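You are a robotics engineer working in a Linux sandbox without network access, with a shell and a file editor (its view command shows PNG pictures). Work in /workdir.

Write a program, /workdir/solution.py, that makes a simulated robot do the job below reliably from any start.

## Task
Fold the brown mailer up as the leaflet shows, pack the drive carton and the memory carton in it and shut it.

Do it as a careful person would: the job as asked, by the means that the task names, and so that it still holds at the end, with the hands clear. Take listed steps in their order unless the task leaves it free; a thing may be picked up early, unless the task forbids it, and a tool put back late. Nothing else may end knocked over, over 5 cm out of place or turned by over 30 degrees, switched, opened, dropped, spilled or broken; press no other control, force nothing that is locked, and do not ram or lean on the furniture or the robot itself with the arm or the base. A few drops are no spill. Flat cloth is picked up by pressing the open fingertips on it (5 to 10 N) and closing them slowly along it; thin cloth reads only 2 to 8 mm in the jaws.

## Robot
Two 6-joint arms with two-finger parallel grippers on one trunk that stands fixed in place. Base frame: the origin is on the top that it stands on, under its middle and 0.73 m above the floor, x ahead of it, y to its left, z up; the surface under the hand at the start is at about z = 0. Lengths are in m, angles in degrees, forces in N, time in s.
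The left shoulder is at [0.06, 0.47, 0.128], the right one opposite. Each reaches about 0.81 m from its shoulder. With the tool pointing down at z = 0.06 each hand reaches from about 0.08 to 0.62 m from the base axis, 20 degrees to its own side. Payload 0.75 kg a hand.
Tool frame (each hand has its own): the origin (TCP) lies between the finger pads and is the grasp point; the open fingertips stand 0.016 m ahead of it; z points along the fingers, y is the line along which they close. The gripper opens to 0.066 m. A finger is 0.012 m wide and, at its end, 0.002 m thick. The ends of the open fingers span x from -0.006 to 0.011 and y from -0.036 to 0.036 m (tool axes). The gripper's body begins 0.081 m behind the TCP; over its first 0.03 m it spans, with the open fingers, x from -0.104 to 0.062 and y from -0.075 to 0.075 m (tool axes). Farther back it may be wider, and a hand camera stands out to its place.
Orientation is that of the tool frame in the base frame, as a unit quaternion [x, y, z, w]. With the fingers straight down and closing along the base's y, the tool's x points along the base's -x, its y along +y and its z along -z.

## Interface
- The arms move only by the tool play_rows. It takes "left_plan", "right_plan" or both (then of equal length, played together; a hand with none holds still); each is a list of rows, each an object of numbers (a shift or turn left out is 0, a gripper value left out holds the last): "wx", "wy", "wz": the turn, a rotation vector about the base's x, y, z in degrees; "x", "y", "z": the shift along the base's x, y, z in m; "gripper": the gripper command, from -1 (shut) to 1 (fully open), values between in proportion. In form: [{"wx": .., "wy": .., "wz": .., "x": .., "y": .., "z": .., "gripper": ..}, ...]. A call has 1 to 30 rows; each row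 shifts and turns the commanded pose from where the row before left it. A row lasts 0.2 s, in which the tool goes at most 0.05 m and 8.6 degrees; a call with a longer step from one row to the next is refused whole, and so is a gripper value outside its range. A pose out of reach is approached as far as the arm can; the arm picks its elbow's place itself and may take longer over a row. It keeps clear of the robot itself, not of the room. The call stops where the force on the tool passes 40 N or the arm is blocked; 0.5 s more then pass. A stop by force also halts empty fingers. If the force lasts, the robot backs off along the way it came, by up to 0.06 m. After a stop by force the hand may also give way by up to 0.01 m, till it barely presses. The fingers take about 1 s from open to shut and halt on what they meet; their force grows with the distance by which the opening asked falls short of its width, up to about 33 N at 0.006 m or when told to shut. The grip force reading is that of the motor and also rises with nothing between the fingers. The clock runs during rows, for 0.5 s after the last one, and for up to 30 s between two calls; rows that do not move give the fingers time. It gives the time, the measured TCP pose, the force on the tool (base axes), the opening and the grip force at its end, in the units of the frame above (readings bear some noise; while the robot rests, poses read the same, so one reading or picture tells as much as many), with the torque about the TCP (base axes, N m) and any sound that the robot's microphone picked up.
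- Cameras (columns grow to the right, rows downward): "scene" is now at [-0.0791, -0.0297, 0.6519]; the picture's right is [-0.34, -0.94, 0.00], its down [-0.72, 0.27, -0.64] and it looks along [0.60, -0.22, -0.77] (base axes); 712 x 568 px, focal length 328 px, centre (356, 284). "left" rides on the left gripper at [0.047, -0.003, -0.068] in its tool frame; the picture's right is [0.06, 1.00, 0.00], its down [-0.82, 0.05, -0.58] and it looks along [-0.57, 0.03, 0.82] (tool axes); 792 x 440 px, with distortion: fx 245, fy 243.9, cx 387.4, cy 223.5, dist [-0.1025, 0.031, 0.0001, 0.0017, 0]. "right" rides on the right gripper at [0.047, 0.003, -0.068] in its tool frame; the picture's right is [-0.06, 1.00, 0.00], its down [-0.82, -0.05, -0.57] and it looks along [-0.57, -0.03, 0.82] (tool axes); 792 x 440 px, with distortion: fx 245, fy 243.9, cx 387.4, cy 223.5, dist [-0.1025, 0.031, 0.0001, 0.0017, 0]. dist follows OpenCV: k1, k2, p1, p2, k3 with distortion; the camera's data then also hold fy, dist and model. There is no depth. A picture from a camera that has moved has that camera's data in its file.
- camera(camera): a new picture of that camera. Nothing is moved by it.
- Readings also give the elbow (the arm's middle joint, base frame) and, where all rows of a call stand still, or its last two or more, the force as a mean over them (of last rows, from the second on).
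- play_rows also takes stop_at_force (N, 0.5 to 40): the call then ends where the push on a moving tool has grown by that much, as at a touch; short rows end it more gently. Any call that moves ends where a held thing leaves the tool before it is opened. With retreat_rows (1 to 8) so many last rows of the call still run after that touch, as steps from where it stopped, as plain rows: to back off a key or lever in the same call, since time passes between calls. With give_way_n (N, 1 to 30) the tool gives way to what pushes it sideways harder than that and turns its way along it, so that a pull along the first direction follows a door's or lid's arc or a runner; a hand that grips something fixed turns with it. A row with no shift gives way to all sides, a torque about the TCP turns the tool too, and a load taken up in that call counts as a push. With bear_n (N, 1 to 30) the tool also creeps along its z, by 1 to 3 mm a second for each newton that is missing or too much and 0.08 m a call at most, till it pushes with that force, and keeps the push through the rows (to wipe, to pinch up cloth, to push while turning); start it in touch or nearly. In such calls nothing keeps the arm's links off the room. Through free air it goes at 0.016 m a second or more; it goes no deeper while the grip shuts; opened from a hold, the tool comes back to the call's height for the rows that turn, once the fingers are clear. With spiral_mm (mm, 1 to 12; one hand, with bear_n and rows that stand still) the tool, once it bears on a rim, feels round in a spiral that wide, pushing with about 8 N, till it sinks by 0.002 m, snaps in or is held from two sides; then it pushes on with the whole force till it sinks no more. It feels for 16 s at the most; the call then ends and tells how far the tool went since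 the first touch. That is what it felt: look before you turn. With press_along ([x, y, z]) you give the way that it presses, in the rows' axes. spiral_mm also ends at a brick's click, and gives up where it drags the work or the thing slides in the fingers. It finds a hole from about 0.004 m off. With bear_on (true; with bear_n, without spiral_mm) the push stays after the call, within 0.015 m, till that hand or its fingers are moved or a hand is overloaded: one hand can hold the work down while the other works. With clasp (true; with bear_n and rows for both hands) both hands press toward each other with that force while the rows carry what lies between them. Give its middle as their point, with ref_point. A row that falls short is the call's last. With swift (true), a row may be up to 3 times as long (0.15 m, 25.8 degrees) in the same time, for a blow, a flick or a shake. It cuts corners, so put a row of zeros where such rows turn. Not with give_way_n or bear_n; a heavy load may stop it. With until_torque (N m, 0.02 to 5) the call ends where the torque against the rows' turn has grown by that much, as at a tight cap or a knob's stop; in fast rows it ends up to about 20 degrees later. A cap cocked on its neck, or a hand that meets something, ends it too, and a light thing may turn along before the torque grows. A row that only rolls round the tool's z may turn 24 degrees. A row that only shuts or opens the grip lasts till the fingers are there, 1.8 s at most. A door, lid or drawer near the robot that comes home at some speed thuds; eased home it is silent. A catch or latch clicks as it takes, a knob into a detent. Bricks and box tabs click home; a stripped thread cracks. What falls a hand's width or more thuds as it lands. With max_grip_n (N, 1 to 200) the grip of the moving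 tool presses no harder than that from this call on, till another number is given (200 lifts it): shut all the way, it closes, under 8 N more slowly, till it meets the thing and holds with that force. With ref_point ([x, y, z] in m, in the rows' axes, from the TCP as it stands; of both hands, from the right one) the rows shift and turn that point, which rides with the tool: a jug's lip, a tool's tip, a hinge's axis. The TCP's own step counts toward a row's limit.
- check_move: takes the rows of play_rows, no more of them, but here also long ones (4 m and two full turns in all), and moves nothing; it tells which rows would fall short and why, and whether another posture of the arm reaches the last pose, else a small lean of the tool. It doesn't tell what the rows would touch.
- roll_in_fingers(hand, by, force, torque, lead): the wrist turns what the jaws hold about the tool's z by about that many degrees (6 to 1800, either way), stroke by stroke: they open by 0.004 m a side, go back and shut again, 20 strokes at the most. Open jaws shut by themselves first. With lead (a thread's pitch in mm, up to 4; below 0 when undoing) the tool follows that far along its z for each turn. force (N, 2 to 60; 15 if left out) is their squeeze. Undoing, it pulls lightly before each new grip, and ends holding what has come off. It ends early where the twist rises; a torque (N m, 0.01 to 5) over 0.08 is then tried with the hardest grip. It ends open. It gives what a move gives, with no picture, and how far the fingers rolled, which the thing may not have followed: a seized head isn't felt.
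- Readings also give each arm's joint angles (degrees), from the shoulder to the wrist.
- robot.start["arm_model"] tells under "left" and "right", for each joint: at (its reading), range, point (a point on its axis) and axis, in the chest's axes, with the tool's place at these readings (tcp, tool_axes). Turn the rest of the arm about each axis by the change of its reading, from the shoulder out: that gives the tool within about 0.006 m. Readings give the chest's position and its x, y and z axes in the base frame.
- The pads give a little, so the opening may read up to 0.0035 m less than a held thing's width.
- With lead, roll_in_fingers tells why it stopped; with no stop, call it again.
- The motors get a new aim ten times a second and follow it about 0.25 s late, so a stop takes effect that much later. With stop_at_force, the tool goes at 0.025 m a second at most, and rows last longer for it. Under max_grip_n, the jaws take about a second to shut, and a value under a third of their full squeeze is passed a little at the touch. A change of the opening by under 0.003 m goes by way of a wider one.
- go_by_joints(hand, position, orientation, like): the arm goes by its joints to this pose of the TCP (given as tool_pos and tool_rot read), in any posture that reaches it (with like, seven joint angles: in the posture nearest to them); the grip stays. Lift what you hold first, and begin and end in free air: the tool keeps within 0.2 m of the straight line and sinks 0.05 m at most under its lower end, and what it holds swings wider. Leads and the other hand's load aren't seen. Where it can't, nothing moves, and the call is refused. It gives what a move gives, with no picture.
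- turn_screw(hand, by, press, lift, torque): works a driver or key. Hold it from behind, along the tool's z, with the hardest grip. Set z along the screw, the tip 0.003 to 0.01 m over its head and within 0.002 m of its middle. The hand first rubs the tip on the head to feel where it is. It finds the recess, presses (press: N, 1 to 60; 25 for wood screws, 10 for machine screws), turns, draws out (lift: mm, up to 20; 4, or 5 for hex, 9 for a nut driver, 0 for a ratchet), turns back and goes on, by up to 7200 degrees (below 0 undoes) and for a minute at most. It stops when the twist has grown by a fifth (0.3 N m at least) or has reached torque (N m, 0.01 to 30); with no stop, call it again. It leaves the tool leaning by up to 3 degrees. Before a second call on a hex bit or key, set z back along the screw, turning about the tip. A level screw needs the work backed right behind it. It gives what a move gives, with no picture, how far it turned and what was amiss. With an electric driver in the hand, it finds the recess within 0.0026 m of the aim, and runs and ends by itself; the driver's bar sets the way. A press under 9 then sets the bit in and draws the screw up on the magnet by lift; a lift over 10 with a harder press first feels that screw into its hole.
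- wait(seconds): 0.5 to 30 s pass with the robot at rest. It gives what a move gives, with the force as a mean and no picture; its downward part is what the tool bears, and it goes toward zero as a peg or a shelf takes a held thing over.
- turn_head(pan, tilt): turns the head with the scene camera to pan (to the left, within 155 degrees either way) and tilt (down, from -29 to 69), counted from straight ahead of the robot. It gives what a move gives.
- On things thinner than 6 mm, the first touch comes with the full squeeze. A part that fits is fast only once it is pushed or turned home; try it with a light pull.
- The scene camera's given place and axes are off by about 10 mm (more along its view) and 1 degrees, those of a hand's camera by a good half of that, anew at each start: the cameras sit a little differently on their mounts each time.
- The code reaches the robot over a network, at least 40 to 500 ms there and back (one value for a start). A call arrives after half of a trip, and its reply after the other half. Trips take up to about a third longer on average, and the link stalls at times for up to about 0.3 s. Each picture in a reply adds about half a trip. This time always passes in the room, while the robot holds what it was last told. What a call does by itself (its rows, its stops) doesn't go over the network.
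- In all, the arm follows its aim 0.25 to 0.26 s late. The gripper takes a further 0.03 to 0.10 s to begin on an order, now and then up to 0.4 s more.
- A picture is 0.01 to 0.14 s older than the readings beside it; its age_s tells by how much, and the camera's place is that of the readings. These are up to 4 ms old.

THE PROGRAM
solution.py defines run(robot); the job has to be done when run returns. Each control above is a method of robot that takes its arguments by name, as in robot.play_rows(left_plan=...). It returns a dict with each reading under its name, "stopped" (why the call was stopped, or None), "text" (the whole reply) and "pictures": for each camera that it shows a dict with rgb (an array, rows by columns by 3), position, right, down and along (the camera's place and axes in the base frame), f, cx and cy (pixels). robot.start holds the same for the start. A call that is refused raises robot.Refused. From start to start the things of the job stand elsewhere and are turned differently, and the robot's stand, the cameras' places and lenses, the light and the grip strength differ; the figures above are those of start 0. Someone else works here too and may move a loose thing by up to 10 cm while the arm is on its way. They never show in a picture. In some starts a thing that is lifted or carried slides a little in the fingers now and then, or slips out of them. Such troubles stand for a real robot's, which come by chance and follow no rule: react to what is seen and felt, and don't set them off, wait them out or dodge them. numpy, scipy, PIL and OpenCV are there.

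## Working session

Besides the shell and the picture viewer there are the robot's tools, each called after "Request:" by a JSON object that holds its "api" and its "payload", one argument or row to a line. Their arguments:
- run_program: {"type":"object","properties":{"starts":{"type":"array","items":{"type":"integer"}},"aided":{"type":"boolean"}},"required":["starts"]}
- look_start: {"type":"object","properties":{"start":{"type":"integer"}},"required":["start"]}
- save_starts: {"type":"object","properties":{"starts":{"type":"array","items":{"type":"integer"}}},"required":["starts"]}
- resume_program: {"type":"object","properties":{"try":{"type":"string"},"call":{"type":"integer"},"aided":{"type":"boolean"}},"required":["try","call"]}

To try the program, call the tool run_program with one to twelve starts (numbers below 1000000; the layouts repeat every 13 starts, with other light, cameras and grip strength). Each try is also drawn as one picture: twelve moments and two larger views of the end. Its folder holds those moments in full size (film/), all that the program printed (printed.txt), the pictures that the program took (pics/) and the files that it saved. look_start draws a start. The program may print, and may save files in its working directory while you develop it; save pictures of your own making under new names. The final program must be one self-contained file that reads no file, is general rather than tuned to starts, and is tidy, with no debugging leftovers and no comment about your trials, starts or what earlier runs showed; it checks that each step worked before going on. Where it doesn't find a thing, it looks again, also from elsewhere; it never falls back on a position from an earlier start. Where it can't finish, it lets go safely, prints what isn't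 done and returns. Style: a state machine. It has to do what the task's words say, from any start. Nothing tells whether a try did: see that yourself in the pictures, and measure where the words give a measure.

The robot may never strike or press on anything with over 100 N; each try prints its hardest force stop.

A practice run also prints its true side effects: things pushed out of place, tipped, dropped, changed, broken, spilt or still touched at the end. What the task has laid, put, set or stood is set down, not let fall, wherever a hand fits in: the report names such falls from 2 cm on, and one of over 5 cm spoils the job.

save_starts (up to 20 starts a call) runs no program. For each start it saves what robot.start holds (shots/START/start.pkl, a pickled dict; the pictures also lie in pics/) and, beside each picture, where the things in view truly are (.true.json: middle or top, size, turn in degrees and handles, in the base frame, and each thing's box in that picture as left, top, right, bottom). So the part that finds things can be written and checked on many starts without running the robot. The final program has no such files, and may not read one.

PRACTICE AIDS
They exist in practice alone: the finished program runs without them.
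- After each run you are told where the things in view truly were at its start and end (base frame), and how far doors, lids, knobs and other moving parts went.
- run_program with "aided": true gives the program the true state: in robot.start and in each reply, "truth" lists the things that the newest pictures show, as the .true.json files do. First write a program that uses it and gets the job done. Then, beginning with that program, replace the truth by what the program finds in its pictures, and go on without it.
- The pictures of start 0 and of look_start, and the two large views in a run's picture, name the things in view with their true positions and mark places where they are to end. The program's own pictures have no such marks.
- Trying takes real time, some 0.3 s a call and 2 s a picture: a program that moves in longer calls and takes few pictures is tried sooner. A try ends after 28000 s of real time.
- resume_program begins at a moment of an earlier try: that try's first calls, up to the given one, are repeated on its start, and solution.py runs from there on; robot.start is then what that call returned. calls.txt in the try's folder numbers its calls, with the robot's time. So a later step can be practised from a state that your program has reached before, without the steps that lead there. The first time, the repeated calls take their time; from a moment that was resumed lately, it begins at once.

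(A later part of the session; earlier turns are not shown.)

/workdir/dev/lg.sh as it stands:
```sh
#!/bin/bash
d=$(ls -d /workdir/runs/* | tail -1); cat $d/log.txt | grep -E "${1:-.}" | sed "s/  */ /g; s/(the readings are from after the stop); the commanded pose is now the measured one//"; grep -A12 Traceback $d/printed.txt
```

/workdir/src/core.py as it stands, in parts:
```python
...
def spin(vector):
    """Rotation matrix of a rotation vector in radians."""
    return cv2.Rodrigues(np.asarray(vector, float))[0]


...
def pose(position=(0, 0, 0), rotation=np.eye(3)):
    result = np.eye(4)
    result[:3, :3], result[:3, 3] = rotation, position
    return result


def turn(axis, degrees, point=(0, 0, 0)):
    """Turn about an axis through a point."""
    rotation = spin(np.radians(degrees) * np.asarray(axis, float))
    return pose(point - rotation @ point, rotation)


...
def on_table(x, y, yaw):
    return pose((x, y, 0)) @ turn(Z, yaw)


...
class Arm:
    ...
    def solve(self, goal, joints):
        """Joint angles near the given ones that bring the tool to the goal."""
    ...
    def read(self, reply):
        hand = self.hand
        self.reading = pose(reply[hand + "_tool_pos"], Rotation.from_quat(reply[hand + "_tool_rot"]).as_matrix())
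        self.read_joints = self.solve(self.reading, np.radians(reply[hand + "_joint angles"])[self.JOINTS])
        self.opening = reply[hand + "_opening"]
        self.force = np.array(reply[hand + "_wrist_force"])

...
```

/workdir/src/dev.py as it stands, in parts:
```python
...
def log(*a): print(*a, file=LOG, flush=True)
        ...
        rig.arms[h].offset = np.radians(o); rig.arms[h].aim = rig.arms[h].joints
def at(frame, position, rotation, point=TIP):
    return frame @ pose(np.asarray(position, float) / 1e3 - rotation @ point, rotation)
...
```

View /workdir/pics/a.png

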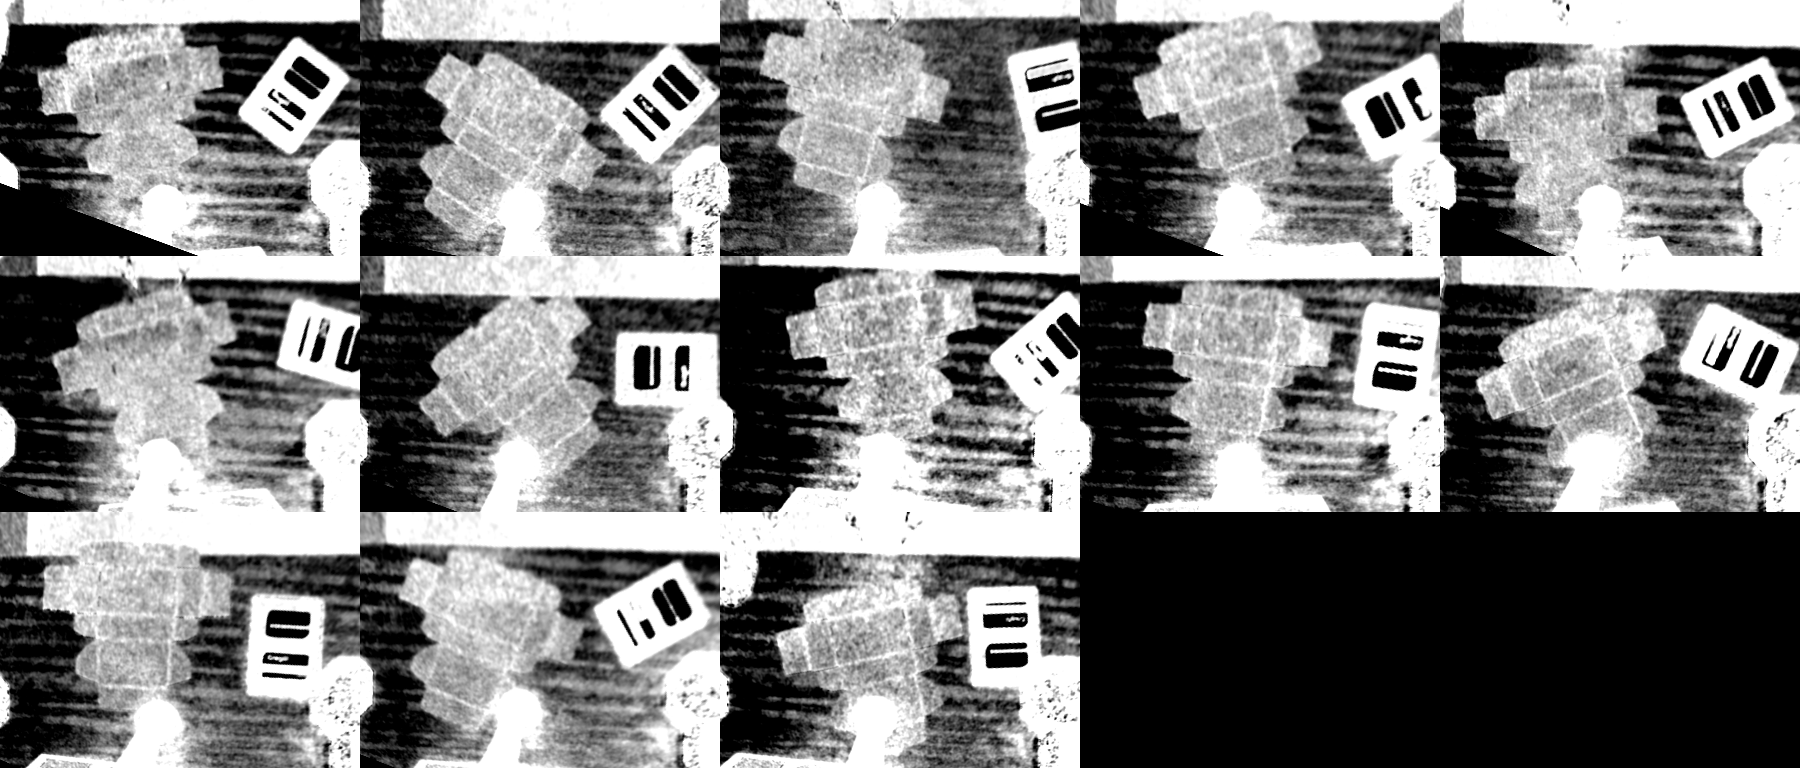

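```bash
cd /workdir; ls runs/074_start8 | head -20; ls runs/074_start8/pics | tail -6; head -5 runs/074_start8/calls.txt | cut -c1-200; cat dev/fit1.py; cat dev/gen_cal.py; du -sh runs; df -h . | tail -1
```

```text
calls.txt
ck_369.pkl
ck_373.pkl
ck_375.pkl
ck_377.pkl
ck_379.pkl
ck_382.pkl
ck_386.pkl
film
film.png
log.txt
pics
printed.txt
solution.py
454_scene.json
454_scene.png
457_left.json
457_left.png
458_scene.json
458_scene.png
1 1.4 s turn_head
2 4.1 s play_rows
3 4.3 s camera
4 6.7 s play_rows
5 7.6 s play_rows
from fit0 import *
OUT=sym([[(.122,.012),(.122,.095)],[(.120,.096),(.120,.124),(.105,.149),(.064,.149)],[(.0605,.096),(.0605,.149)],[(.056,.168),(.054,.230),(.044,.230)],[(.042,.2335),(.022,.2335)],[(.02,.230),(-.02,.230)],
 [(-.022,.2335),(-.042,.2335)],[(-.044,.230),(-.054,.230),(-.056,.168)],[(-.0605,.096),(-.0605,.149)],[(-.064,.149),(-.105,.149),(-.120,.124),(-.120,.096)],
 [(-.124,.092),(-.132,.111),(-.147,.127),(-.168,.141),(-.212,.141),(-.230,.088)],[(-.238,.082),(-.276,.082)],[(-.294,.064),(-.294,0)],[(.02,.0915),(.044,.0915)],[(-.02,.0915),(-.044,.0915)]])
if __name__=='__main__':
    S=pieces(CRE+OUT); ims=[]
    for n in '003_scene 014_right 016_right 018_right 021_right 023_right 027_left 030_left 032_left 034_left 037_left'.split():
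        c=load(f'../runs/005_start8/pics/{n}.png'); p0=inbox(pose_of(c),(.331,.002,-7.7))
        p,k,e=fit(c,coarse(c,p0,CRE+OUT,40),S)
        print(n,k,round(e,2),((p[0]-p0[0])*1e3).round(1),np.degrees(Rot.from_matrix(p[1]@p0[1].T).as_rotvec()).round(1))
        if n[:3] in('003','014','021','023'):
            L,ok=prep(c); hp=(L-cv2.GaussianBlur(L,(0,0),4)).astype(np.float32)
            im=cv2.cvtColor(np.clip(rect(c,p,hp,xr=(-.31,.14),yr=(-.25,.0),res=.0005)*1100+150,0,255).astype(np.uint8),cv2.COLOR_GRAY2BGR)
            for a,b in pieces(CRE+OUT,.004):
                u,v=int(round(-a[1]/.0005)),int(round((.14-a[0])/.0005))
                if u>=0: cv2.circle(im,(u,v),1,(0,0,255),-1)
            ims.append(im)
    cv2.imwrite('../pics/a.png',np.hstack(ims))
from kin import *
exec(open('lib0.py').read())
rng=np.random.default_rng(1)
out={}
for h,sg in (('left',1),('right',-1)):
    L=[]; q0=np.array([50,10,90,0,80,50.]); 
    while len(L)<36:
        p=np.array([rng.uniform(.15,.36),sg*rng.uniform(.0,.2),rng.uniform(.09,.2)])
        R=Rot.from_rotvec(np.radians([rng.uniform(-45,10)*sg,rng.uniform(-10,45),0])).as_matrix()@rot('z',rng.uniform(-50,50))@DOWN
        if rng.random()<.35 and L: p=L[-1][0]+rng.normal(0,.012,3); R=L[-1][1]
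        q,e=ik(h,p,R,q0)
        look=R@[-.4,0,.9]; c=p+R@[.047,0,-.068]; hit=c+look*(-c[2]/look[2])
        if e<1e-4 and q[2]>35 and 20<q[4]<115 and abs(q[3])<80 and .15<hit[0]<.36 and abs(hit[1])<.12 and p[2]>.08: L.append((p,R))
    out[h]=[(list(map(float,p)),list(map(float,Rot.from_matrix(R).as_quat()))) for p,R in L]
open('../solution.py','w').write(open('lib0.py').read()+f'''
P={out}
def run(robot):
    b=Bot(robot); b.head(0,60)
    b.go('a',left=((0.25,0.27,0.2),DOWN),right=((0.25,-0.27,0.2),DOWN)); b.pic('scene')
    for h in H:
        for i,(p,q) in enumerate(P[h]):
            b.go('m',**{{h:(p,Rot.from_quat(q).as_matrix())}},v=[0.04,0.015][i%2],w=[8,4][i%2]); b.pic(h)
        for g in (0,-0.5,-1,1):
            b.go('g',grip={{h:g}},hold=5); b.pic(h)
        b.go('a',**{{h:((0.25,0.27 if h=='left' else -0.27,0.2),DOWN)}})
''')
813M	runs
/dev/vda        252G  2.3G   79G   3% /
```

```bash
cd /workdir; for r in 049 051 054 057 059 060 064 065; do echo "== $r"; cat runs/${r}_*/log.txt | sed -E 's/  */ /g; s/\(the readings are from after the stop\); the commanded pose is now the measured one//; s/[lr]\.lid wing=[0-9]+ //g' | cut -c1-150 | head -32; done
```

```text
== 049
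48 pinch L [59.2 44.3 5.5] e [ 2.2 -0.7 1.5] F [ 10 -11 0] o1.8 R [ -42.8 -149.9 122.3] e [-4.5 -2.6 2.3] F [ 5 9 -2] o0.1
49 see F=89 l.fe=46 box 266 55 2 y10 t0
51 tip(0, 90, 0) L [54.6 45.9 5.1] e [-2. -2.2 -0.5] F [-8 5 3] o1.8
52 see F=88 l.fe=46 box 376 55 2 y0 t0
53 tip(30, 90, -3) L [52.1 47.4 0.3] e [-4.5 -0.6 -5.3] F [ 9 -12 -8] o2.1
54 see F=98 l.fe=46 l.S=-6 B=10 box 384 58 30 y0 t18
55 tip(60, 90, -3) L [50.9 46.5 3.6] e [-5.7 -1.6 -2. ] F [ 3 -9 -6] o2.4
56 see F=105 l.fe=46 l.S=-14 l.top=3 B=27 l.in=3 box 373 59 54 y0 t39
57 tip(90, 90, -3) L [60.2 44. 7.5] e [ 3.6 -4.1 2. ] F [12 -4 -1] o2.6
58 see F=109 l.fe=46 l.S=-18 l.top=2 B=60 l.in=2 Lid=6 box 356 59 62 y-2 t66
59 tip(120, 60, -3) L [75.7 44.8 -7.3] e [ 16.7 -3.2 -13.5] F [ 20 1 -16] o2.0
60 see F=101 l.fe=44 l.S=-13 B=82 box 340 59 61 y-2 t83
61 tip(60, 90, 0) L [54.8 43.7 5.1] e [-1.8 -4.4 -0.4] F [-2 10 8] o2.0
62 see F=96 l.fe=44 l.S=-3 B=51 Lid=2 box 383 58 51 y-3 t53
63 tip(0, 90, 0) L [59.4 47.1 7.5] e [ 2.8 -1. 2. ] F [-10 9 3] o2.0
64 see F=89 l.fe=44 B=33 box 301 60 3 y-1 t1
== 051
65 tip(60, 50, 0) L [64. 46.1 5.3] e [ 4.2 -1.9 -0.8] F [-5 10 7] o2.0
66 see F=49 l.fe=46 B=60 box 343 57 53 y2 t60
67 tip(0, 90, 0) L [56.3 46.5 6.1] e [-0.3 -1.6 0.6] F [-11 9 2] o2.0
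68 see F=88 l.fe=46 B=53 box 369 56 2 y1 t0
69 tip(0, 90, 0) L [57.8 46.5 6.1] e [ 1.1 -1.5 0.6] F [ 12 -10 1] o2.0
70 see F=89 l.fe=46 B=53 box 300 58 2 y1 t0
74 front ear L [54.7 45.6 6. ] e [-2. -2.5 0.4] F [ 6 -6 -1] o2.0 R [ 31.1 -67.4 39.2] e [-0. 1.4 0.7] F [-11 -13 4] o0.1
75 see r.fe=151 F=88 l.fe=46 B=54 box 296 58 2 y-1 t0
77 see F=88 l.fe=46 r.fe=79 B=54 box 296 58 2 y0 t0
83 back ear L [55.4 46.7 6.4] e [-1.2 -1.3 0.8] F [ 5 -4 0] o2.0 R [-60.9 -68.7 46.5] e [-2. 0.1 -1.3] F [ 8 13 -6] o0.1
84 see r.be=131 F=89 l.fe=46 B=41 box 297 60 2 y-1 t0
86 see F=89 l.fe=46 r.be=71 r.fe=79 B=44 box 296 60 2 y-1 t0
88 tip(66, 50, -2) L [54.3 46.9 5.9] e [-5.5 -1.2 -0.2] F [ 5 -12 -10] o2.0
89 see F=60 l.fe=46 r.fe=79 B=55 r.be=70 box 371 59 51 y-1 t55
== 054
103 see r.fe=88 r.S=60 F=92 l.fe=46 r.be=87 B=89 box 352 61 60 y-5 t89
104 side A [ 20. 101.4 44.4] B [ 19.9 101.7 46.4] F [ 1. 23. 9.]
105 see r.fe=90 r.S=90 F=92 l.fe=46 B=89 box 352 62 60 y-5 t89
106 slide A [ 19.2 100.9 75. ] B [ 19.2 101.3 77.1] F [ -4. -13. -11.]
107 see r.fe=90 F=92 r.S=90 l.fe=46 B=89 box 352 62 60 y-6 t89
108 push A [20.4 89.4 80.2] B [20.3 89.8 82.3] F [ 1. 19. 9.]
109 see r.top=28 r.in=9 F=92 r.fe=90 r.S=90 l.fe=46 B=89 box 352 63 60 y-5 t89
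110 push A [ 8.9 78.3 73.6] B [ 8.8 78.3 75.7] F [ 8. 37. 13.]
111 see r.top=28 r.in=4 F=92 r.fe=99 r.S=91 l.fe=46 B=89 box 362 75 60 y-5 t89
112 !! stopped in row 4 (right hand): the force on the tool passed its limit at 40 N  []
113 turn A [-10. 60.8 68.9] B [-10. 59.5 70.5] F [ 7. -2. 1.]
114 see r.in=10 r.top=40 F=90 r.S=90 r.fe=90 l.fe=46 B=90 box 369 83 61 y-4 t90
115 open A [-11. 93.6 42.3] B [-11.4 59.6 66.7] F [ 5. -3. 2.]
116 see r.top=42 r.in=9 F=89 r.S=90 r.fe=90 l.fe=46 B=91 box 370 81 61 y-4 t91
117 down A [-11.1 93.4 30.2] B [-11.2 57.4 47.6] F [ 2. 17. 3.]
118 see r.top=67 r.in=11 r.S=90 F=89 r.fe=90 l.fe=46 B=91 box 374 82 62 y0 t92
119 down A [-9.3 91.1 20.6] B [-9.4 66.4 27.1] F [ 3. 18. 4.]
120 see r.top=67 r.in=9 F=88 r.S=90 r.fe=90 l.fe=46 B=91 box 382 83 62 y8 t92
121 shut A [-9.9 90.8 15.4] B [-9.9 77.2 16.7] F [ 3. 18. 5.]
122 see r.top=62 r.in=5 F=88 r.S=90 r.fe=90 l.fe=46 r.lid wing=-2 Lid=2 B=91 box 384 84 63 y12 t93
== 057
134 in A [-17.4 101. 12.4] B [-17.3 75. 12.4] F [ -2. -23. -0.]
135 see r.in=65 r.S=89 r.top=97 r.fe=90 F=88 l.fe=46 B=91 box 375 76 62 y5 t92
136 !! stopped in row 4 (right hand): the held thing left the tool; the commanded pose is now the measured one []
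137 !! ['heard: click, click']
137 draw A [-17.3 107.6 15.7] B [-17.1 90.5 15.2] F [ 5. 17. 4.]
138 see r.in=99 r.S=90 r.top=80 r.fe=90 F=87 l.fe=46 B=91 Lid=2 box 372 72 63 y4 t93
139 draw A [-20.8 107.6 24. ] B [-20.8 94. 23.5] F [ -6. -17. -5.]
140 see r.in=99 r.S=90 r.top=81 r.fe=90 F=87 l.fe=46 B=91 Lid=2 box 370 70 63 y4 t93
141 see r.in=99 r.S=90 r.top=81 r.fe=90 F=87 l.fe=46 B=91 Lid=2 box 370 70 63 y4 t93
142 shut L [60.7 42.2 12.9] e [12.9 6.8 -6.4] F [ 1 -1 1] o2.0 R [ -20.4 -100.8 25.1] e [-2.4 -6. -6.9] F [ 0 10 -4] o8.7
143 see r.in=100 r.S=90 r.top=80 r.fe=90 F=87 l.fe=46 B=91 Lid=2 box 369 70 63 y4 t93
144 open L [60.5 42.8 12.4] e [12.7 7.4 -6.9] F [1 0 1] o2.0 R [ -21.2 -101.8 25.5] e [-3.2 -7. -6.5] F [-6 14 -3] o19.8
146 see r.in=99 r.S=90 r.top=80 r.fe=90 F=87 l.fe=46 B=91 Lid=2 box 370 71 63 y4 t93
== 059
172 front ear L [40.4 64. 40.2] e [ 1.6 -0.3 0.2] F [-6 7 4] o0.1 R [ -9.8 -95.8 15.7] e [5.9 2.6 6.4] F [-3 -5 0] o8.4
173 see r.S=90 r.in=99 l.fe=156 r.top=81 F=84 B=91 box 319 42 6 y-2 t1
175 see r.S=90 r.in=99 r.top=81 l.fe=81 B=91 F=84 box 319 42 6 y-2 t1
180 back ear L [-36.4 66.4 37. ] e [-1. 2. -1.1] F [11 -8 -7] o0.1 R [-11.2 -95.6 14.9] e [4.4 2.8 5.5] F [-2 -3 1] o8.4
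181 see r.S=90 r.in=99 l.be=146 r.top=81 l.fe=81 B=91 F=84 box 316 43 6 y-1 t1
183 see r.S=90 r.in=99 r.top=81 l.be=86 l.fe=70 B=91 F=84 box 317 42 5 y-2 t1
185 tip(86, 90, -4) R [ -4.3 -96.7 13.9] e [ 5.9 -1. -0.7] F [ 5 4 -1] o8.4
186 see r.S=90 r.in=99 r.top=81 B=91 F=84 l.fe=70 l.be=86 box 345 39 63 y1 t85
188 behind A [ 36.9 198. -27.2] B [ 36.8 198.9 -25.3] F [-3. 5. 12.]
189 up20 A [ 41.3 195.5 28.8] B [ 41.2 196.4 30.6] F [ 0. -5. -14.]
190 see r.S=90 r.in=99 r.top=82 l.in=2 l.top=4 l.S=12 l.fe=70 B=91 F=84 l.be=86 box 340 39 61 y2 t85
191 up40 A [ 42.8 181.7 58.6] B [ 42.6 182.6 60.5] F [ 1. -4. -14.]
192 see r.S=90 r.in=98 r.top=82 l.in=5 l.top=7 l.fe=70 l.S=25 B=91 F=84 l.be=86 box 337 39 61 y4 t86
193 up85 A [ 39.7 116.8 82.4] B [ 39.5 117.3 84.4] F [-1. 9. 7.]
194 see r.S=90 r.in=100 r.top=81 l.fe=87 l.top=2 l.in=2 l.S=77 l.be=89 B=91 F=83 box 337 38 62 y4 t86
== 060
198 ready A [ 0. 212.6 24.7] B [ -2.7 172.5 56.6] F [5. 9. 4.]
199 see r.S=90 r.in=101 r.be=90 r.fe=90 r.top=80 l.in=3 l.top=3 l.S=55 B=91 F=83 box 349 35 63 y-2 t86
200 side A [ -4.2 137.2 52.6] B [ -6. 101.3 89.5] F [ 6. 10. 0.]
201 see r.S=90 r.in=100 r.be=90 l.in=4 r.fe=90 l.top=5 r.top=80 l.S=89 l.fe=89 l.be=90 B=91 box 345 36 61 y0 t87
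202 push A [ -6.9 123.8 54.5] B [-8.7 87.6 91.2] F [ 5. 14. -0.]
203 see r.S=90 r.in=100 l.top=14 r.be=90 l.in=11 r.fe=90 r.top=80 l.S=90 l.fe=90 l.be=90 B=91 box 344 36 60 y1 t87
204 push A [ -8.9 104.7 55.9] B [-11.4 67.5 91.4] F [ 7. 12. -0.]
205 see r.S=90 r.in=100 l.top=38 l.in=12 r.be=90 r.fe=90 r.top=80 l.S=90 l.be=90 l.fe=90 B=91 box 344 36 60 y1 t87
206 over A [ -4. 105.2 48.5] B [-7.6 59.2 74.2] F [4. 7. 1.]
207 see r.S=90 r.in=100 l.top=57 l.in=11 r.be=90 r.fe=90 r.top=80 l.S=90 l.be=90 l.fe=90 box 348 35 62 y-1 t87
208 over A [ -3.5 105.5 40.7] B [-6.4 58.6 59. ] F [4. 9. 2.]
209 see r.S=90 r.in=101 l.top=74 l.in=10 r.be=90 r.fe=90 r.top=80 l.S=89 l.be=90 l.fe=89 box 350 34 62 y-2 t87
210 down A [ -9.3 106.3 27.1] B [-11.7 69.2 36.5] F [6. 9. 6.]
211 see r.S=90 r.in=101 l.top=89 l.in=26 r.be=90 r.fe=90 r.top=79 l.S=88 l.be=89 l.fe=89 B=91 box 353 34 60 y-4 t86
215 in A [-19. 101.4 12.4] B [-19. 76.8 12.5] F [ -7. -14. -1.]
216 see r.S=90 r.in=102 l.in=76 l.top=86 l.S=89 l.be=90 r.be=90 r.fe=90 r.top=79 l.fe=89 B=91 box 353 34 61 y-4 t87
217 !! stopped in row 4 (left hand): the held thing left the tool; the commanded pose is now the measured one []
218 draw A [-21.7 96.5 24.7] B [-21.3 78.3 25. ] F [11. 17. 1.]
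219 see r.S=90 r.in=101 l.in=92 l.top=77 l.S=90 l.be=91 r.be=90 r.fe=90 r.top=80 l.fe=90 B=91 box 346 34 61 y1 t88
220 draw A [-22.3 95.7 31.8] B [-22. 81.7 32.1] F [-0. -6. -5.]
221 see r.S=90 r.in=100 l.in=105 l.top=69 l.S=90 l.be=91 r.be=90 r.fe=90 r.top=80 l.fe=90 B=91 box 342 34 61 y3 t88
222 see r.S=90 r.in=100 l.in=105 l.top=69 l.S=90 l.be=91 r.be=90 r.fe=90 r.top=80 l.fe=90 B=91 box 342 34 61 y3 t88
== 064
223 shut33 L [-20.7 93.7 40.1] e [-4.6 -4.7 1. ] F [ 0 -5 -4] o7.9 R [-11.6 -95.3 15. ] e [ 2.9 -6.3 -2.3] F [ 0 -5 1] o8.5
224 see r.S=90 r.in=100 l.in=111 l.top=69 l.S=90 l.be=90 r.be=90 r.fe=90 r.top=80 l.fe=90 B=91 box 342 34 61 y3 t89
225 shut10 L [-20.7 93.8 40.4] e [-4.6 -4.6 1.3] F [ 1 -5 -4] o8.5 R [-11.6 -95.2 15.2] e [ 2.9 -6.2 -2.1] F [ 1 -4 1] o8.5
226 see r.S=90 r.in=100 l.in=111 l.top=69 l.S=90 l.be=90 r.be=90 r.fe=90 r.top=80 l.fe=90 B=91 box 342 35 61 y3 t89
227 lean 4.8 L [-22.8 91.4 40.3] e [-2.1 -2.8 -0.1] F [14 22 0] o9.6 R [-11.7 -97.5 13.1] e [ 2.8 -8.5 -4.3] F [ 1 -6 0] o8.7
228 see r.S=90 r.in=100 l.in=110 l.top=70 l.S=90 l.be=90 r.be=90 r.fe=90 r.top=80 l.fe=90 B=91 box 342 33 61 y4 t90
229 lean 9.4 L [-23.5 91.6 40. ] e [-2.8 -3.1 -0.4] F [14 19 1] o10.6 R [-12. -97.9 13. ] e [ 2.5 -8.9 -4.4] F [ 1 -7 -1] o8.7
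230 see r.S=90 r.in=100 l.in=106 l.top=74 l.S=90 l.be=90 r.be=90 r.fe=90 r.top=80 l.fe=90 B=91 box 342 32 61 y4 t90
231 lean 14.4 L [-23.7 91.7 40.4] e [-3. -3.4 -0.2] F [12 24 1] o13.1 R [-11.9 -98.9 12.1] e [ 2.6 -9.9 -5.2] F [ 2 -7 -1] o8.9
232 see r.S=90 r.in=100 l.in=103 l.S=90 l.top=77 l.be=90 r.be=90 r.fe=90 r.top=80 l.fe=90 B=91 box 343 31 61 y4 t90
233 lean 19.0 L [-24.3 92.5 40.4] e [-3.5 -2.9 -0.2] F [12 21 1] o15.5 R [-12. -99.1 12. ] e [ 2.5 -10.1 -5.3] F [ 1 -8 -2] o8.9
234 see r.S=90 r.in=100 l.in=103 l.S=90 l.top=77 l.be=90 r.be=90 r.fe=90 r.top=80 l.fe=90 B=91 box 343 31 61 y4 t90
235 open L [-32.7 87.8 45.1] e [-12. -6. 4.7] F [-8 -9 0] o20.2 R [-12.2 -95.9 15.4] e [ 2.3 -6.9 -2. ] F [ 0 -4 1] o8.3
236 see r.S=90 r.in=101 l.top=76 l.be=90 l.in=103 l.S=90 r.be=90 r.fe=90 r.top=80 l.fe=90 B=91 box 342 34 61 y2 t90
== 065
239 tip(0, 90, -3) R [ -8.3 -91.8 27.7] e [ 3.4 2.6 12. ] F [-15 -16 0] o8.1
240 see r.S=90 r.in=101 r.be=90 r.fe=90 r.top=79 B=91 F=84 l.top=76 l.in=103 box 276 3 7 y-2 t3
244 !! ['heard: click, click']
244 press L [30.7 92.2 61.8] e [ 0.7 -0.8 11.8] F [ 2 1 19] o0.0 R [-10.1 -94.9 19.5] e [ 4.9 3. 11.4] F [ -8 -10 0] o8.1
245 see r.S=90 r.in=101 l.top=80 r.be=90 r.fe=90 r.top=79 l.fe=91 l.in=99 l.S=90 l.be=90 F=84 box 277 3 6 y-3 t3
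247 see r.S=90 r.in=101 r.be=90 r.fe=90 r.top=79 l.top=80 l.fe=90 l.in=99 l.S=90 l.be=90 B=90 box 277 3 6 y-3 t3
251 !! stopped in row 1 (left hand): the force on the tool passed its limit at 41 N  []
252 !! stopped in row 1 (left hand): the force on the tool passed its limit at 44 N  []
254 !! stopped in row 1 (left hand): the force on the tool passed its limit at 40 N  []
255 !! stopped in row 1 (left hand): the force on the tool passed its limit at 42 N  []
256 !! stopped in row 1 (left hand): the force on the tool passed its limit at 40 N  []
257 press L [-30.7 78.1 83.2] e [ -5.7 -14.9 33.2] F [-3 -1 38] o0.0 R [ -5.5 -98.7 16.3] e [ 9.5 -0.8 8.3] F [-1 -5 -3] o8.3
258 see r.S=90 r.in=101 r.fe=90 r.be=90 r.top=79 l.top=80 l.be=90 l.in=99 l.S=90 l.fe=90 Lid=-8 box 279 0 7 y0 t4
260 see r.S=90 r.in=101 r.fe=90 r.be=90 r.top=79 l.top=80 l.be=90 l.in=99 l.S=90 l.fe=90 Lid=-2 box 278 1 7 y-1 t4
263 see r.top=79 r.fe=90 r.in=100 r.S=90 r.be=90 F=84 B=84 l.top=80 l.in=99 l.fe=90 box 278 1 2 y-1 t0
```

```bash
cd /workdir; cat > src/blank.py <<'E'


# ---------------------------------------------------------------- the mailer
# Box frame: origin under the middle of the floor, x toward the front wall, y to the left.
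# Its measures are in mm and degrees. A side is +1 (left) or -1 (right).

def panels():
    """Each panel of the flat blank: the panel it hangs on, its crease's axis and place, and its
    outline, which runs from one end of that crease round to the other."""
    def mirrored(half):
        return half + [(x, -y) for x, y in reversed(half)]

    table = {
        "floor": (None, X, (0, 0), mirrored([(-59, 98), (59, 98)])),
        "front": ("floor", -Y, (59, 0), mirrored([(59, 95), (122, 95)])),
        "back": ("floor", Y, (-59, 0), mirrored([(-59, 95), (-122, 95)])),
        "lid": ("back", Y, (-122, 0), mirrored([(-122, 86.8), (-236.3, 86.8)])),
        "flap": ("lid", Y, (-236.3, 0), mirrored([(-236.3, 82), (-276, 82), (-289, 77), (-294, 64)])),
    }
    ear = [(61, 95), (61, 149), (105, 149), (120, 124), (120, 95)]
    wing = [(-123, 86.8), (-132, 111), (-147, 127), (-168, 141), (-212, 141), (-230, 86.8)]
    for side in (1, -1):
        for name, parent, crease, outline in (
                ("front ear", "front", 95, ear),
                ("back ear", "back", 95, [(-x, y) for x, y in ear]),
                ("wing", "lid", 86.8, wing),
                ("outer", "floor", 98, [(-59, 98), (-59, 161), (59, 161), (59, 98)]),
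                ("top", ("outer", side), 161, [(-57, 161), (-57, 168), (57, 168), (57, 161)]),
                ("inner", ("top", side), 168, [(-56, 168), (-54, 231), (54, 231), (56, 168)])):
            table[name, side] = (parent, side * X, (0, side * crease), [(x, side * y) for x, y in outline])
    return table


PANELS = panels()
CREASES = [name for name in PANELS if name != "floor"]
HALF = 1.5      # half the card's thickness


def folded(name, angles):
    """Carries a panel from the flat blank to where the creases' angles put it."""
    parent, axis, crease, _ = PANELS[name]
    own = turn(axis, angles.get(name, 0), np.array([*crease, HALF]) / 1000)
    return own if parent is None else folded(parent, angles) @ own


def box_of(shape):
    """The box frame of a shape: a dict with the creases' angles, the place (x, y, yaw) that the floor
    would have if it lay on the table, and how it is tipped (tilt, roll, lift) about its back crease."""
    crease = np.array([-59, 0, HALF]) / 1000
    return (on_table(shape["x"] / 1000, shape["y"] / 1000, shape["yaw"]) @ pose((0, 0, shape.get("lift", 0) / 1000))
            @ turn(X, shape.get("roll", 0), crease) @ turn(-Y, shape.get("tilt", 0), crease))


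def frames_of(shape):
    """Where each panel of a shape is, in the base frame."""
    frames = {"floor": box_of(shape)}
    for name in CREASES:
        parent, axis, crease, _ = PANELS[name]
        frames[name] = frames[parent] @ turn(axis, shape.get(name, 0), np.array([*crease, HALF]) / 1000)
    return np.array(list(frames.values()))


def pieces():
    """The blank's cut edges and creases in short pieces: panel, middle, direction, way out of the panel."""
    rows = []
    for index, (name, (_, _, _, outline)) in enumerate(PANELS.items()):
        corners = np.array(outline, float)
        children = [PANELS[child][3] for child in CREASES if PANELS[child][0] == name]
        for number, (a, b) in enumerate(zip(corners, np.roll(corners, -1, axis=0))):
            length = np.linalg.norm(b - a)
            along = (b - a) / length
            out = np.array([along[1], -along[0]])
            out *= np.sign(out @ (a - corners.mean(0)))
            own_crease = number == len(corners) - 1 and name != "floor"
            if length < 10 or any(abs((child[0] - a) @ out) + abs((child[-1] - a) @ out) < 1 for child in children):
                continue
            count = round(length / 11)
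            rows += [(index, [*(a + (b - a) * (step + 0.5) / count), HALF], [*along, 0], [*out, 0], own_crease)
                     for step in range(count)]
    panel, middle, along, out, crease = map(np.array, zip(*rows))
    return panel, middle / 1000, along, out, crease


PIECE_PANEL, PIECE_MIDDLE, PIECE_ALONG, PIECE_OUT, PIECE_IS_CREASE = pieces()


def edges_seen(shape, eye):
    """The pieces that an eye sees of a shape, and where each shows on its panel."""
    frames = frames_of(shape)
    eyes = np.einsum("pji,pj->pi", frames[:, :3, :3], eye - frames[:, :3, 3])
    sight = eyes[PIECE_PANEL] - PIECE_MIDDLE
    on_face = PIECE_IS_CREASE | ((sight * PIECE_OUT).sum(1) < 0)
    spots = PIECE_MIDDLE + np.outer(on_face * np.sign(sight[:, 2]), Z) * HALF / 1000
    points = np.einsum("nij,nj->ni", frames[PIECE_PANEL, :3, :3], spots) + frames[PIECE_PANEL, :3, 3]
    seen = np.ones(len(points), bool)
    for index, (frame, local_eye, panel) in enumerate(zip(frames, eyes, PANELS.values())):
        local = (points - frame[:3, 3]) @ frame[:3, :3]
        share = (HALF / 1000 - local[:, 2]) / (local_eye[2] - local[:, 2] + 1e-9)
        hit = (local + share[:, None] * (local_eye - local))[:, :2] * 1000
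        corners = np.array(panel[3], float)
        sides = np.roll(corners, -1, axis=0) - corners
        inward = sides[:, 0] * (hit[:, None, 1] - corners[:, 1]) - sides[:, 1] * (hit[:, None, 0] - corners[:, 0])
        inside = (inward > 0).all(1) | (inward < 0).all(1)
        behind = (share * np.linalg.norm(local_eye - local, axis=1) > 0.003) & (share < 1)
        seen &= ~(inside & behind & (PIECE_PANEL != index))
    return np.flatnonzero(seen), spots[seen]
E
cat > src/see.py <<'E'


# ---------------------------------------------------------------- seeing

def edge_kernels(width, ways):
    """Filters that answer to a step or a line, for each direction."""
    reach = int(5 * width)
    v, u = np.mgrid[-reach:reach + 1, -reach:reach + 1] / width
    for angle in np.arange(ways) * np.pi / ways:
        along, across = u * np.cos(angle) + v * np.sin(angle), v * np.cos(angle) - u * np.sin(angle)
        bell = np.exp(-across ** 2 / 2 - along ** 2 / 12)
        odd, even = bell * np.sin(1.6 * across), bell * np.cos(1.6 * across)
        odd -= bell * across * (odd * across).sum() / (bell * across ** 2).sum() * 0.5
        even -= bell * even.sum() / bell.sum()
        yield [np.float32(kernel / np.abs(kernel).sum()) for kernel in (odd, even)]


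class View:
    """A picture, with maps of how well an edge of card in each direction would explain each pixel."""
    WAYS = 12

    def __init__(self, picture):
        self.picture, self.rgb = picture, picture["rgb"]
        axes = np.c_[picture["right"], picture["down"], picture["along"]]
        self.given = self.camera = pose(picture["position"], Rotation.from_matrix(axes).as_matrix())
        logs = np.log(self.rgb.astype(np.float32) + 6)
        light, warmth = (logs[..., 0] + logs[..., 1]) / 2, logs[..., 0] - logs[..., 2]
        soft_light, soft_warmth = cv2.GaussianBlur(light, (0, 0), 1), cv2.GaussianBlur(warmth, (0, 0), 1)
        warm = soft_warmth > 0.55 * np.percentile(soft_warmth, 85)
        dark = ~warm & (soft_light < np.median(light[warm]) - 0.6)
        hidden = cv2.dilate(cv2.morphologyEx(np.uint8(dark), cv2.MORPH_OPEN, np.ones((3, 3))), np.ones((9, 9))) > 0
        bare = cv2.dilate(np.uint8(warm), np.ones((3, 3))) == 0
        width = 1.7 if "dist" in picture else 1.2
        energy = np.array([np.sqrt(sum(cv2.filter2D(light, -1, kernel) ** 2 for kernel in fine)
                                   + cv2.filter2D(warmth, -1, coarse[0]) ** 2)
                           for fine, coarse in zip(edge_kernels(width, self.WAYS), edge_kernels(1.7 * width, self.WAYS))])
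        usual = np.median(energy[:, warm & ~hidden])
        self.hidden = hidden
        self.energy = np.float16(np.where(hidden | bare, 0, energy / usual))
        self.maps = {}

    def worth(self, blur):
        """Log odds of an edge within so many pixels."""
        if blur not in self.maps:
            layers = []
            for layer in np.float32(self.energy):
                if blur:
                    layer = cv2.dilate(layer, np.ones((2 * (blur // 2) + 1,) * 2))
                layer = np.where(self.hidden, 0, np.log(np.clip(layer / (2 + 0.1 * blur), 0.6, 4)))
                layers.append(np.pad(cv2.GaussianBlur(layer, (0, 0), 0.5 + 0.6 * blur), 1))
            self.maps[blur] = np.float16(layers)
        return self.maps[blur]

    def project(self, points):
        """Pixels of points given in the camera's frame."""
        picture = self.picture
        depth = np.maximum(points[..., 2], 1e-3)
        x, y = points[..., 0] / depth, points[..., 1] / depth
        if "dist" in picture:
            k1, k2, p1, p2 = map(float, picture["dist"][:4])
            square = x * x + y * y
            radial = 1 + k1 * square + k2 * square ** 2
            x, y = (x * radial + 2 * p1 * x * y + p2 * (square + 2 * x * x),
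                    y * radial + 2 * p2 * x * y + p1 * (square + 2 * y * y))
        return np.stack([picture["f"] * x + picture["cx"], picture.get("fy", picture["f"]) * y + picture["cy"]], -1)


class Sketch:
    """The edges that one view should show, and how they move with the unknowns."""

    def __init__(self, view, models, steps):
        """models: the shape and the camera's pose as they stand, then after a step in each unknown."""
        self.view = view
        shape, camera = models[0]
        seen, spots = edges_seen(shape, camera[:3, 3])

        def in_camera(frames, camera, spots):
            frames = (np.linalg.inv(camera) @ frames)[PIECE_PANEL[seen]]
            return np.einsum("nij,nj->ni", frames[:, :3, :3], spots) + frames[:, :3, 3]

        frames = frames_of(shape)
        points = in_camera(frames, camera, spots)
        pixels = view.project(points)
        along = view.project(in_camera(frames, camera, spots + 0.005 * PIECE_ALONG[seen])) - pixels
        length = np.linalg.norm(along, axis=1)
        size = np.array(view.rgb.shape[1::-1])
        keep = (points[:, 2] > 0.03) & (length > 0.8) & (np.abs(pixels - size / 2) < size / 2 + 30).all(1)
        moved = [in_camera(frames if other is shape else frames_of(other), eye, spots) for other, eye in models[1:]]
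        self.slopes = np.float32((np.reshape(moved, (len(moved), len(points), 3)) - points)[:, keep] / steps)
        self.points, self.panels = np.float32(points[keep]), PIECE_PANEL[seen][keep]
        along = along[keep] / length[keep, None]
        self.across = along[:, ::-1] * [-1, 1]
        self.ways = np.round(np.arctan2(along[:, 1], along[:, 0]) / np.pi * View.WAYS).astype(int) % View.WAYS

    def pixels(self, changes):
        return self.view.project(self.points + np.tensordot(np.float32(changes), self.slopes, 1))

    def worth(self, changes, blur):
        """How well each piece fits the picture after each of the changes."""
        maps = self.view.worth(blur)
        u, v = np.moveaxis(np.clip(self.pixels(changes) + 1.5, 0, np.array(maps.shape[:0:-1]) - 1).astype(int), -1, 0)
        return np.float32(maps[self.ways, v, u])

    def nearest_edges(self, reach):
        """For each piece the strongest edge within reach, in pixels across it, and a weight for it."""
        offsets = np.arange(-reach - 1, reach + 1.1)
        spots = self.view.project(self.points)[:, None] + offsets[:, None] * self.across[:, None]
        profile = np.zeros(spots.shape[:2])
        for way in set(self.ways):
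            u, v = np.moveaxis(spots[self.ways == way], -1, 0)
            profile[self.ways == way] = map_coordinates(np.float32(self.view.energy[way]), [v, u], order=1)
        low, peak, high = profile[:, :-2], profile[:, 1:-1], profile[:, 2:]
        is_peak = (peak >= low) & (peak >= high) & (np.minimum(low, high) > 0)
        best = np.arange(len(peak)), (is_peak * np.minimum(peak, 8) / (1 + (offsets[1:-1] / reach) ** 2)).argmax(1)
        low, peak, high = low[best], peak[best], high[best]
        shift = offsets[1:-1][best[1]] + 0.5 * (low - high) / np.minimum(low - 2 * peak + high, -1e-6)
        return shift * is_peak[best], is_peak[best] * np.clip((peak - 1.5) / 3, 0, 1)


def sketches(views, model, values):
    """model(values) gives the shape and the camera's pose for each view; values count standard deviations."""
    step = 0.02
    models = [model(values)] + [model(values + step * unit) for unit in np.eye(len(values))]
    return [Sketch(view, [each[index] for each in models], step) for index, view in enumerate(views)]


def search(views, model, values, blurs, width=1.0, count=1500):
    """Evolves a crowd of guesses toward the values that fit the pictures best."""
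    random = np.random.default_rng(0)
    scatter = width * np.eye(len(values))
    for blur in blurs:
        drawn, origin = sketches(views, model, values), values
        for _ in range(3):
            crowd = values + random.standard_normal((count, len(values))) @ scatter
            worth = sum(sketch.worth(crowd - origin, blur).sum(1) for sketch in drawn) - (crowd ** 2).sum(1)
            best = crowd[np.argsort(-worth)[:count // 40]]
            weights = np.log(len(best) + 1) - np.log(np.arange(len(best)) + 1)
            values = weights @ best / weights.sum()
            spread = np.cov((best - values).T).reshape(scatter.shape)
            scatter = np.linalg.cholesky(0.75 * spread + 0.25 * scatter.T @ scatter).T
    return values


def refine(views, model, values, reaches=(3, 2, 2), extra=None):
    """Draws the model onto the nearest edges. Also gives each value's remaining uncertainty."""
    for reach in reaches:
        slopes, shifts, weights = [], [], []
        for sketch in sketches(views, model, values):
            shift, weight = sketch.nearest_edges(reach)
            moves = sketch.pixels(0.1 * np.eye(len(values))) - sketch.view.project(sketch.points)
            slopes.append((moves * sketch.across).sum(2).T / 0.1)
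            shifts.append(shift)
            weights.append(weight)
        if extra:
            shifts.append(-extra(values))
            slopes.append(np.transpose([extra(values + 0.1 * unit) + shifts[-1] for unit in np.eye(len(values))]) / 0.1)
            weights.append(np.full(len(shifts[-1]), 30.0))
        slopes, shifts, weights = map(np.concatenate, (slopes, shifts, weights))
        change = np.zeros(len(values))
        for _ in range(8):
            trust = 0.5 * weights / (1 + ((shifts - slopes @ change) / (0.4 * reach)) ** 2)
            normal = slopes.T @ (trust[:, None] * slopes) + np.eye(len(values))
            change = np.linalg.solve(normal, slopes.T @ (trust * shifts) - values)
        values = values + change
    return values, np.sqrt(np.diag(np.linalg.inv(normal)))


def agreement(views, shape, blur=0):
    """The log odds of each seen piece of a shape, with the panel that it belongs to."""
    drawn = [Sketch(view, [(shape, view.camera)], 1) for view in views]
    return np.concatenate([each.worth(np.zeros(0), blur) for each in drawn]), np.concatenate([each.panels for each in drawn])


def fit_shape(views, shape, spread, blurs=(5, 3, 2)):
    """The shape near the given one that fits the views; spread tells how far each measure may be off."""
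    def varied(values):
        return {**shape, **{name: shape.get(name, 0) + value * spread[name] for name, value in zip(spread, values)}}

    def model(values):
        other = varied(values)
        return [(other, view.camera) for view in views]

    values, doubt = refine(views, model, search(views, model, np.zeros(len(spread)), blurs))
    return varied(values), {name: value * spread[name] for name, value in zip(spread, doubt)}


def hunt_shape(views, shape, reach, swing):
    """The likeliest places of a shape anywhere within reach (mm) and swing (degrees) of the given one."""
    steps = np.arange(-reach, reach + 1, 7.0)
    shifts = np.array([(x, y) for x in steps for y in steps])
    found = []
    for yaw in shape["yaw"] + np.arange(-swing, swing + 1, 3.0):
        turned = {**shape, "yaw": yaw}
        models = [turned, {**turned, "x": shape["x"] + 1}, {**turned, "y": shape["y"] + 1}]
        worth = sum(Sketch(view, [(each, view.camera) for each in models], 1).worth(shifts, 3).sum(1) for view in views)
        x, y = shifts[worth.argmax()]
        found.append((worth.max(), {**turned, "x": shape["x"] + x, "y": shape["y"] + y}))
    return [each for _, each in sorted(found, key=lambda pair: -pair[0])[:3]]
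E
cat > dev/vt.py <<'E'
"""vision test helpers"""
import sys,pickle,glob,json,time,types,numpy as np,cv2
np.set_printoptions(precision=1,suppress=True,linewidth=200)
S=types.ModuleType('S'); exec(''.join(open('/workdir/src/%s.py'%n).read() for n in ('core','blank','see')),S.__dict__)
LAY=[(.326,.081,8.4),(.221,.018,-32.1),(.324,.054,-15.9),(.349,.031,18.6),(.24,.087,3.2),(.293,.042,18.6),(.252,.035,38.6),(.337,.013,11.5),(.331,.002,-7.7),(.237,.065,24.6),(.331,.054,-2.5),(.255,.075,-20.2),(.215,.014,13.2)]
def load(f):
    c=json.load(open(f[:-4]+'.json')); c['rgb']=cv2.imread(f)[...,::-1].copy(); return c
def draw(view,shape,scale=2,box=None,camera=None):
    im=cv2.resize(view.rgb,None,fx=scale,fy=scale,interpolation=cv2.INTER_CUBIC); sk=S.Sketch(view,[(shape,view.camera if camera is None else camera)],1); w=sk.worth(np.zeros(0),0)
    for p,x in zip(view.project(sk.points),w): cv2.circle(im,tuple(np.int32((p+.5)*scale*16-8).tolist()),20,(0,255,0) if x>.1 else (255,0,0) if x<-.1 else (0,0,255),-1,cv2.LINE_AA,4)
    return im if box is None else im[int(box[1]*scale):int(box[3]*scale),int(box[0]*scale):int(box[2]*scale)]
def mont(ims,cols):
    h=max(i.shape[0] for i in ims); w=max(i.shape[1] for i in ims); W=np.zeros((h*((len(ims)+cols-1)//cols),w*cols,3),np.uint8)
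    for j,im in enumerate(ims): W[h*(j//cols):h*(j//cols)+im.shape[0],w*(j%cols):w*(j%cols)+im.shape[1]]=im if im.ndim==3 else im[...,None]
    cv2.imwrite('/workdir/pics/a.png',W[...,::-1])
def nudged(cam,v): return S.pose(cam[:3,3]+v[:3],S.spin(v[3:])@cam[:3,:3])
E
cat > /tmp/t1.py <<'E'
import sys; sys.path.insert(0,'/workdir/dev')
from vt import *
ims=[]; print(len(S.PIECE_PANEL))
for i in range(13):
    t=time.time(); v=S.View(pickle.load(open(f'/workdir/shots/{i}/start.pkl','rb'))['pictures']['scene']); t1=time.time()
    c=S.hunt_shape([v],dict(x=280,y=40,yaw=0),130,60); t2=time.time(); sh=c[0]
    sig=np.r_[[.008]*3,[.012]*3]
    model=lambda x:[({'x':sh['x']+x[0]*8,'y':sh['y']+x[1]*8,'yaw':sh['yaw']+x[2]*2},nudged(v.given,x[3:]*sig))]
    x,d=S.refine([v],model,S.search([v],model,np.zeros(9),(3,2))); s,v.camera=model(x)[0]
    w=S.agreement([v],s)[0]
    print(i,[(round(k['x']-LAY[i][0]*1e3),round(k['y']-LAY[i][1]*1e3),round(k['yaw']-LAY[i][2])) for k in c],np.array([s['x'],s['y'],s['yaw']])-np.array(LAY[i])*[1e3,1e3,1],x[3:],'agree %.2f'%w.mean(),'t %.1f %.1f %.1f'%(t1-t,t2-t1,time.time()-t2))
    if i in (0,5,7,12): ims+=[draw(v,s,1.5,(120,160,480,500)),cv2.resize(np.uint8(np.clip(np.float32(v.energy).max(0)*25,0,255))[160:500,120:480],None,fx=1.5,fy=1.5)]
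mont(ims,4)
E
python3 /tmp/t1.py
```

```text
366
0 [(-1, -10, 1), (-1, -3, 4), (-1, -10, -2)] [-1.  -9.1  0.6] [-0.  -0.1  0.8 -0.2 -0.  -0.1] agree 1.15 t 4.2 2.0 0.7
1 [(-8, -3, -1), (-8, -3, 2), (-8, -3, -4)] [-10.6  -4.9  -0.7] [ 0.3  0.2 -2.6 -0.1 -0.3  0. ] agree 1.19 t 4.1 1.9 0.7
2 [(1, 10, 1), (1, 10, -2), (1, 10, 4)] [-2.3  8.5  0.7] [ 0.4  0.2 -0.7 -0.2  0.4  0.1] agree 1.26 t 3.8 2.0 0.6
3 [(-3, -2, -1), (-3, 5, 2), (-3, -2, -4)] [-3.7 -0.1 -0.3] [ 0.1 -0.2 -1.5  0.5 -0.4 -0.2] agree 1.13 t 3.8 1.8 0.7
4 [(-6, -2, 0), (-6, -2, -3), (1, -2, 3)] [-4.9 -3.3 -0.1] [-0.1  0.2  1.2 -0.4  0.4  0.1] agree 1.09 t 3.7 1.9 0.6
5 [(4, -6, -1), (4, -6, -4), (4, 1, 2)] [ 2.2 -5.6 -0.6] [ 0.2 -0.   1.2 -0.3  0.5 -0. ] agree 1.00 t 3.7 1.9 0.4
6 [(3, 1, -3), (3, 1, 0), (-4, 8, 3)] [ 0.2 -0.3 -1. ] [ 0.3  0.2 -1.3 -0.4 -0.1 -0.2] agree 1.14 t 3.4 1.6 0.5
7 [(16, -19, -2), (16, -12, 0), (16, -19, -6)] [ 10.4 -16.2  -1.9] [ 0.7 -0.3 -1.3  0.5  0.6 -0.3] agree 1.08 t 4.1 1.7 0.7
8 [(-6, 6, 2), (-6, 6, -1), (-6, 6, 5)] [-8.9  7.9  0.6] [ 0.4 -0.2 -1.2  0.7 -0.1  0. ] agree 1.20 t 3.6 1.7 0.6
9 [(18, 6, -1), (18, 6, -4), (18, 13, 2)] [10.5  3.3 -1. ] [ 0.9  0.3 -1.9 -0.6  0.6  0.1] agree 1.12 t 3.4 1.5 0.5
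10 [(-6, 3, 0), (-6, 10, 2), (-6, 3, -4)] [-7.5  4.2 -0.2] [ 0.2 -0.1 -1.9  0.5 -0.7 -0.2] agree 1.19 t 3.8 1.7 0.7
11 [(14, -4, -1), (14, -4, -4), (21, 3, 2)] [12.6 -4.5 -1.2] [ 0.2  0.1  0.5 -0.3  0.7  0.1] agree 1.13 t 3.5 1.7 0.5
12 [(-2, 8, -1), (-2, 15, 2), (-2, 8, -4)] [-1.4  6.  -0.4] [-0.1  0.3  0.3 -0.9  0.2 -0. ] agree 1.12 t 3.4 1.2 0.5
```

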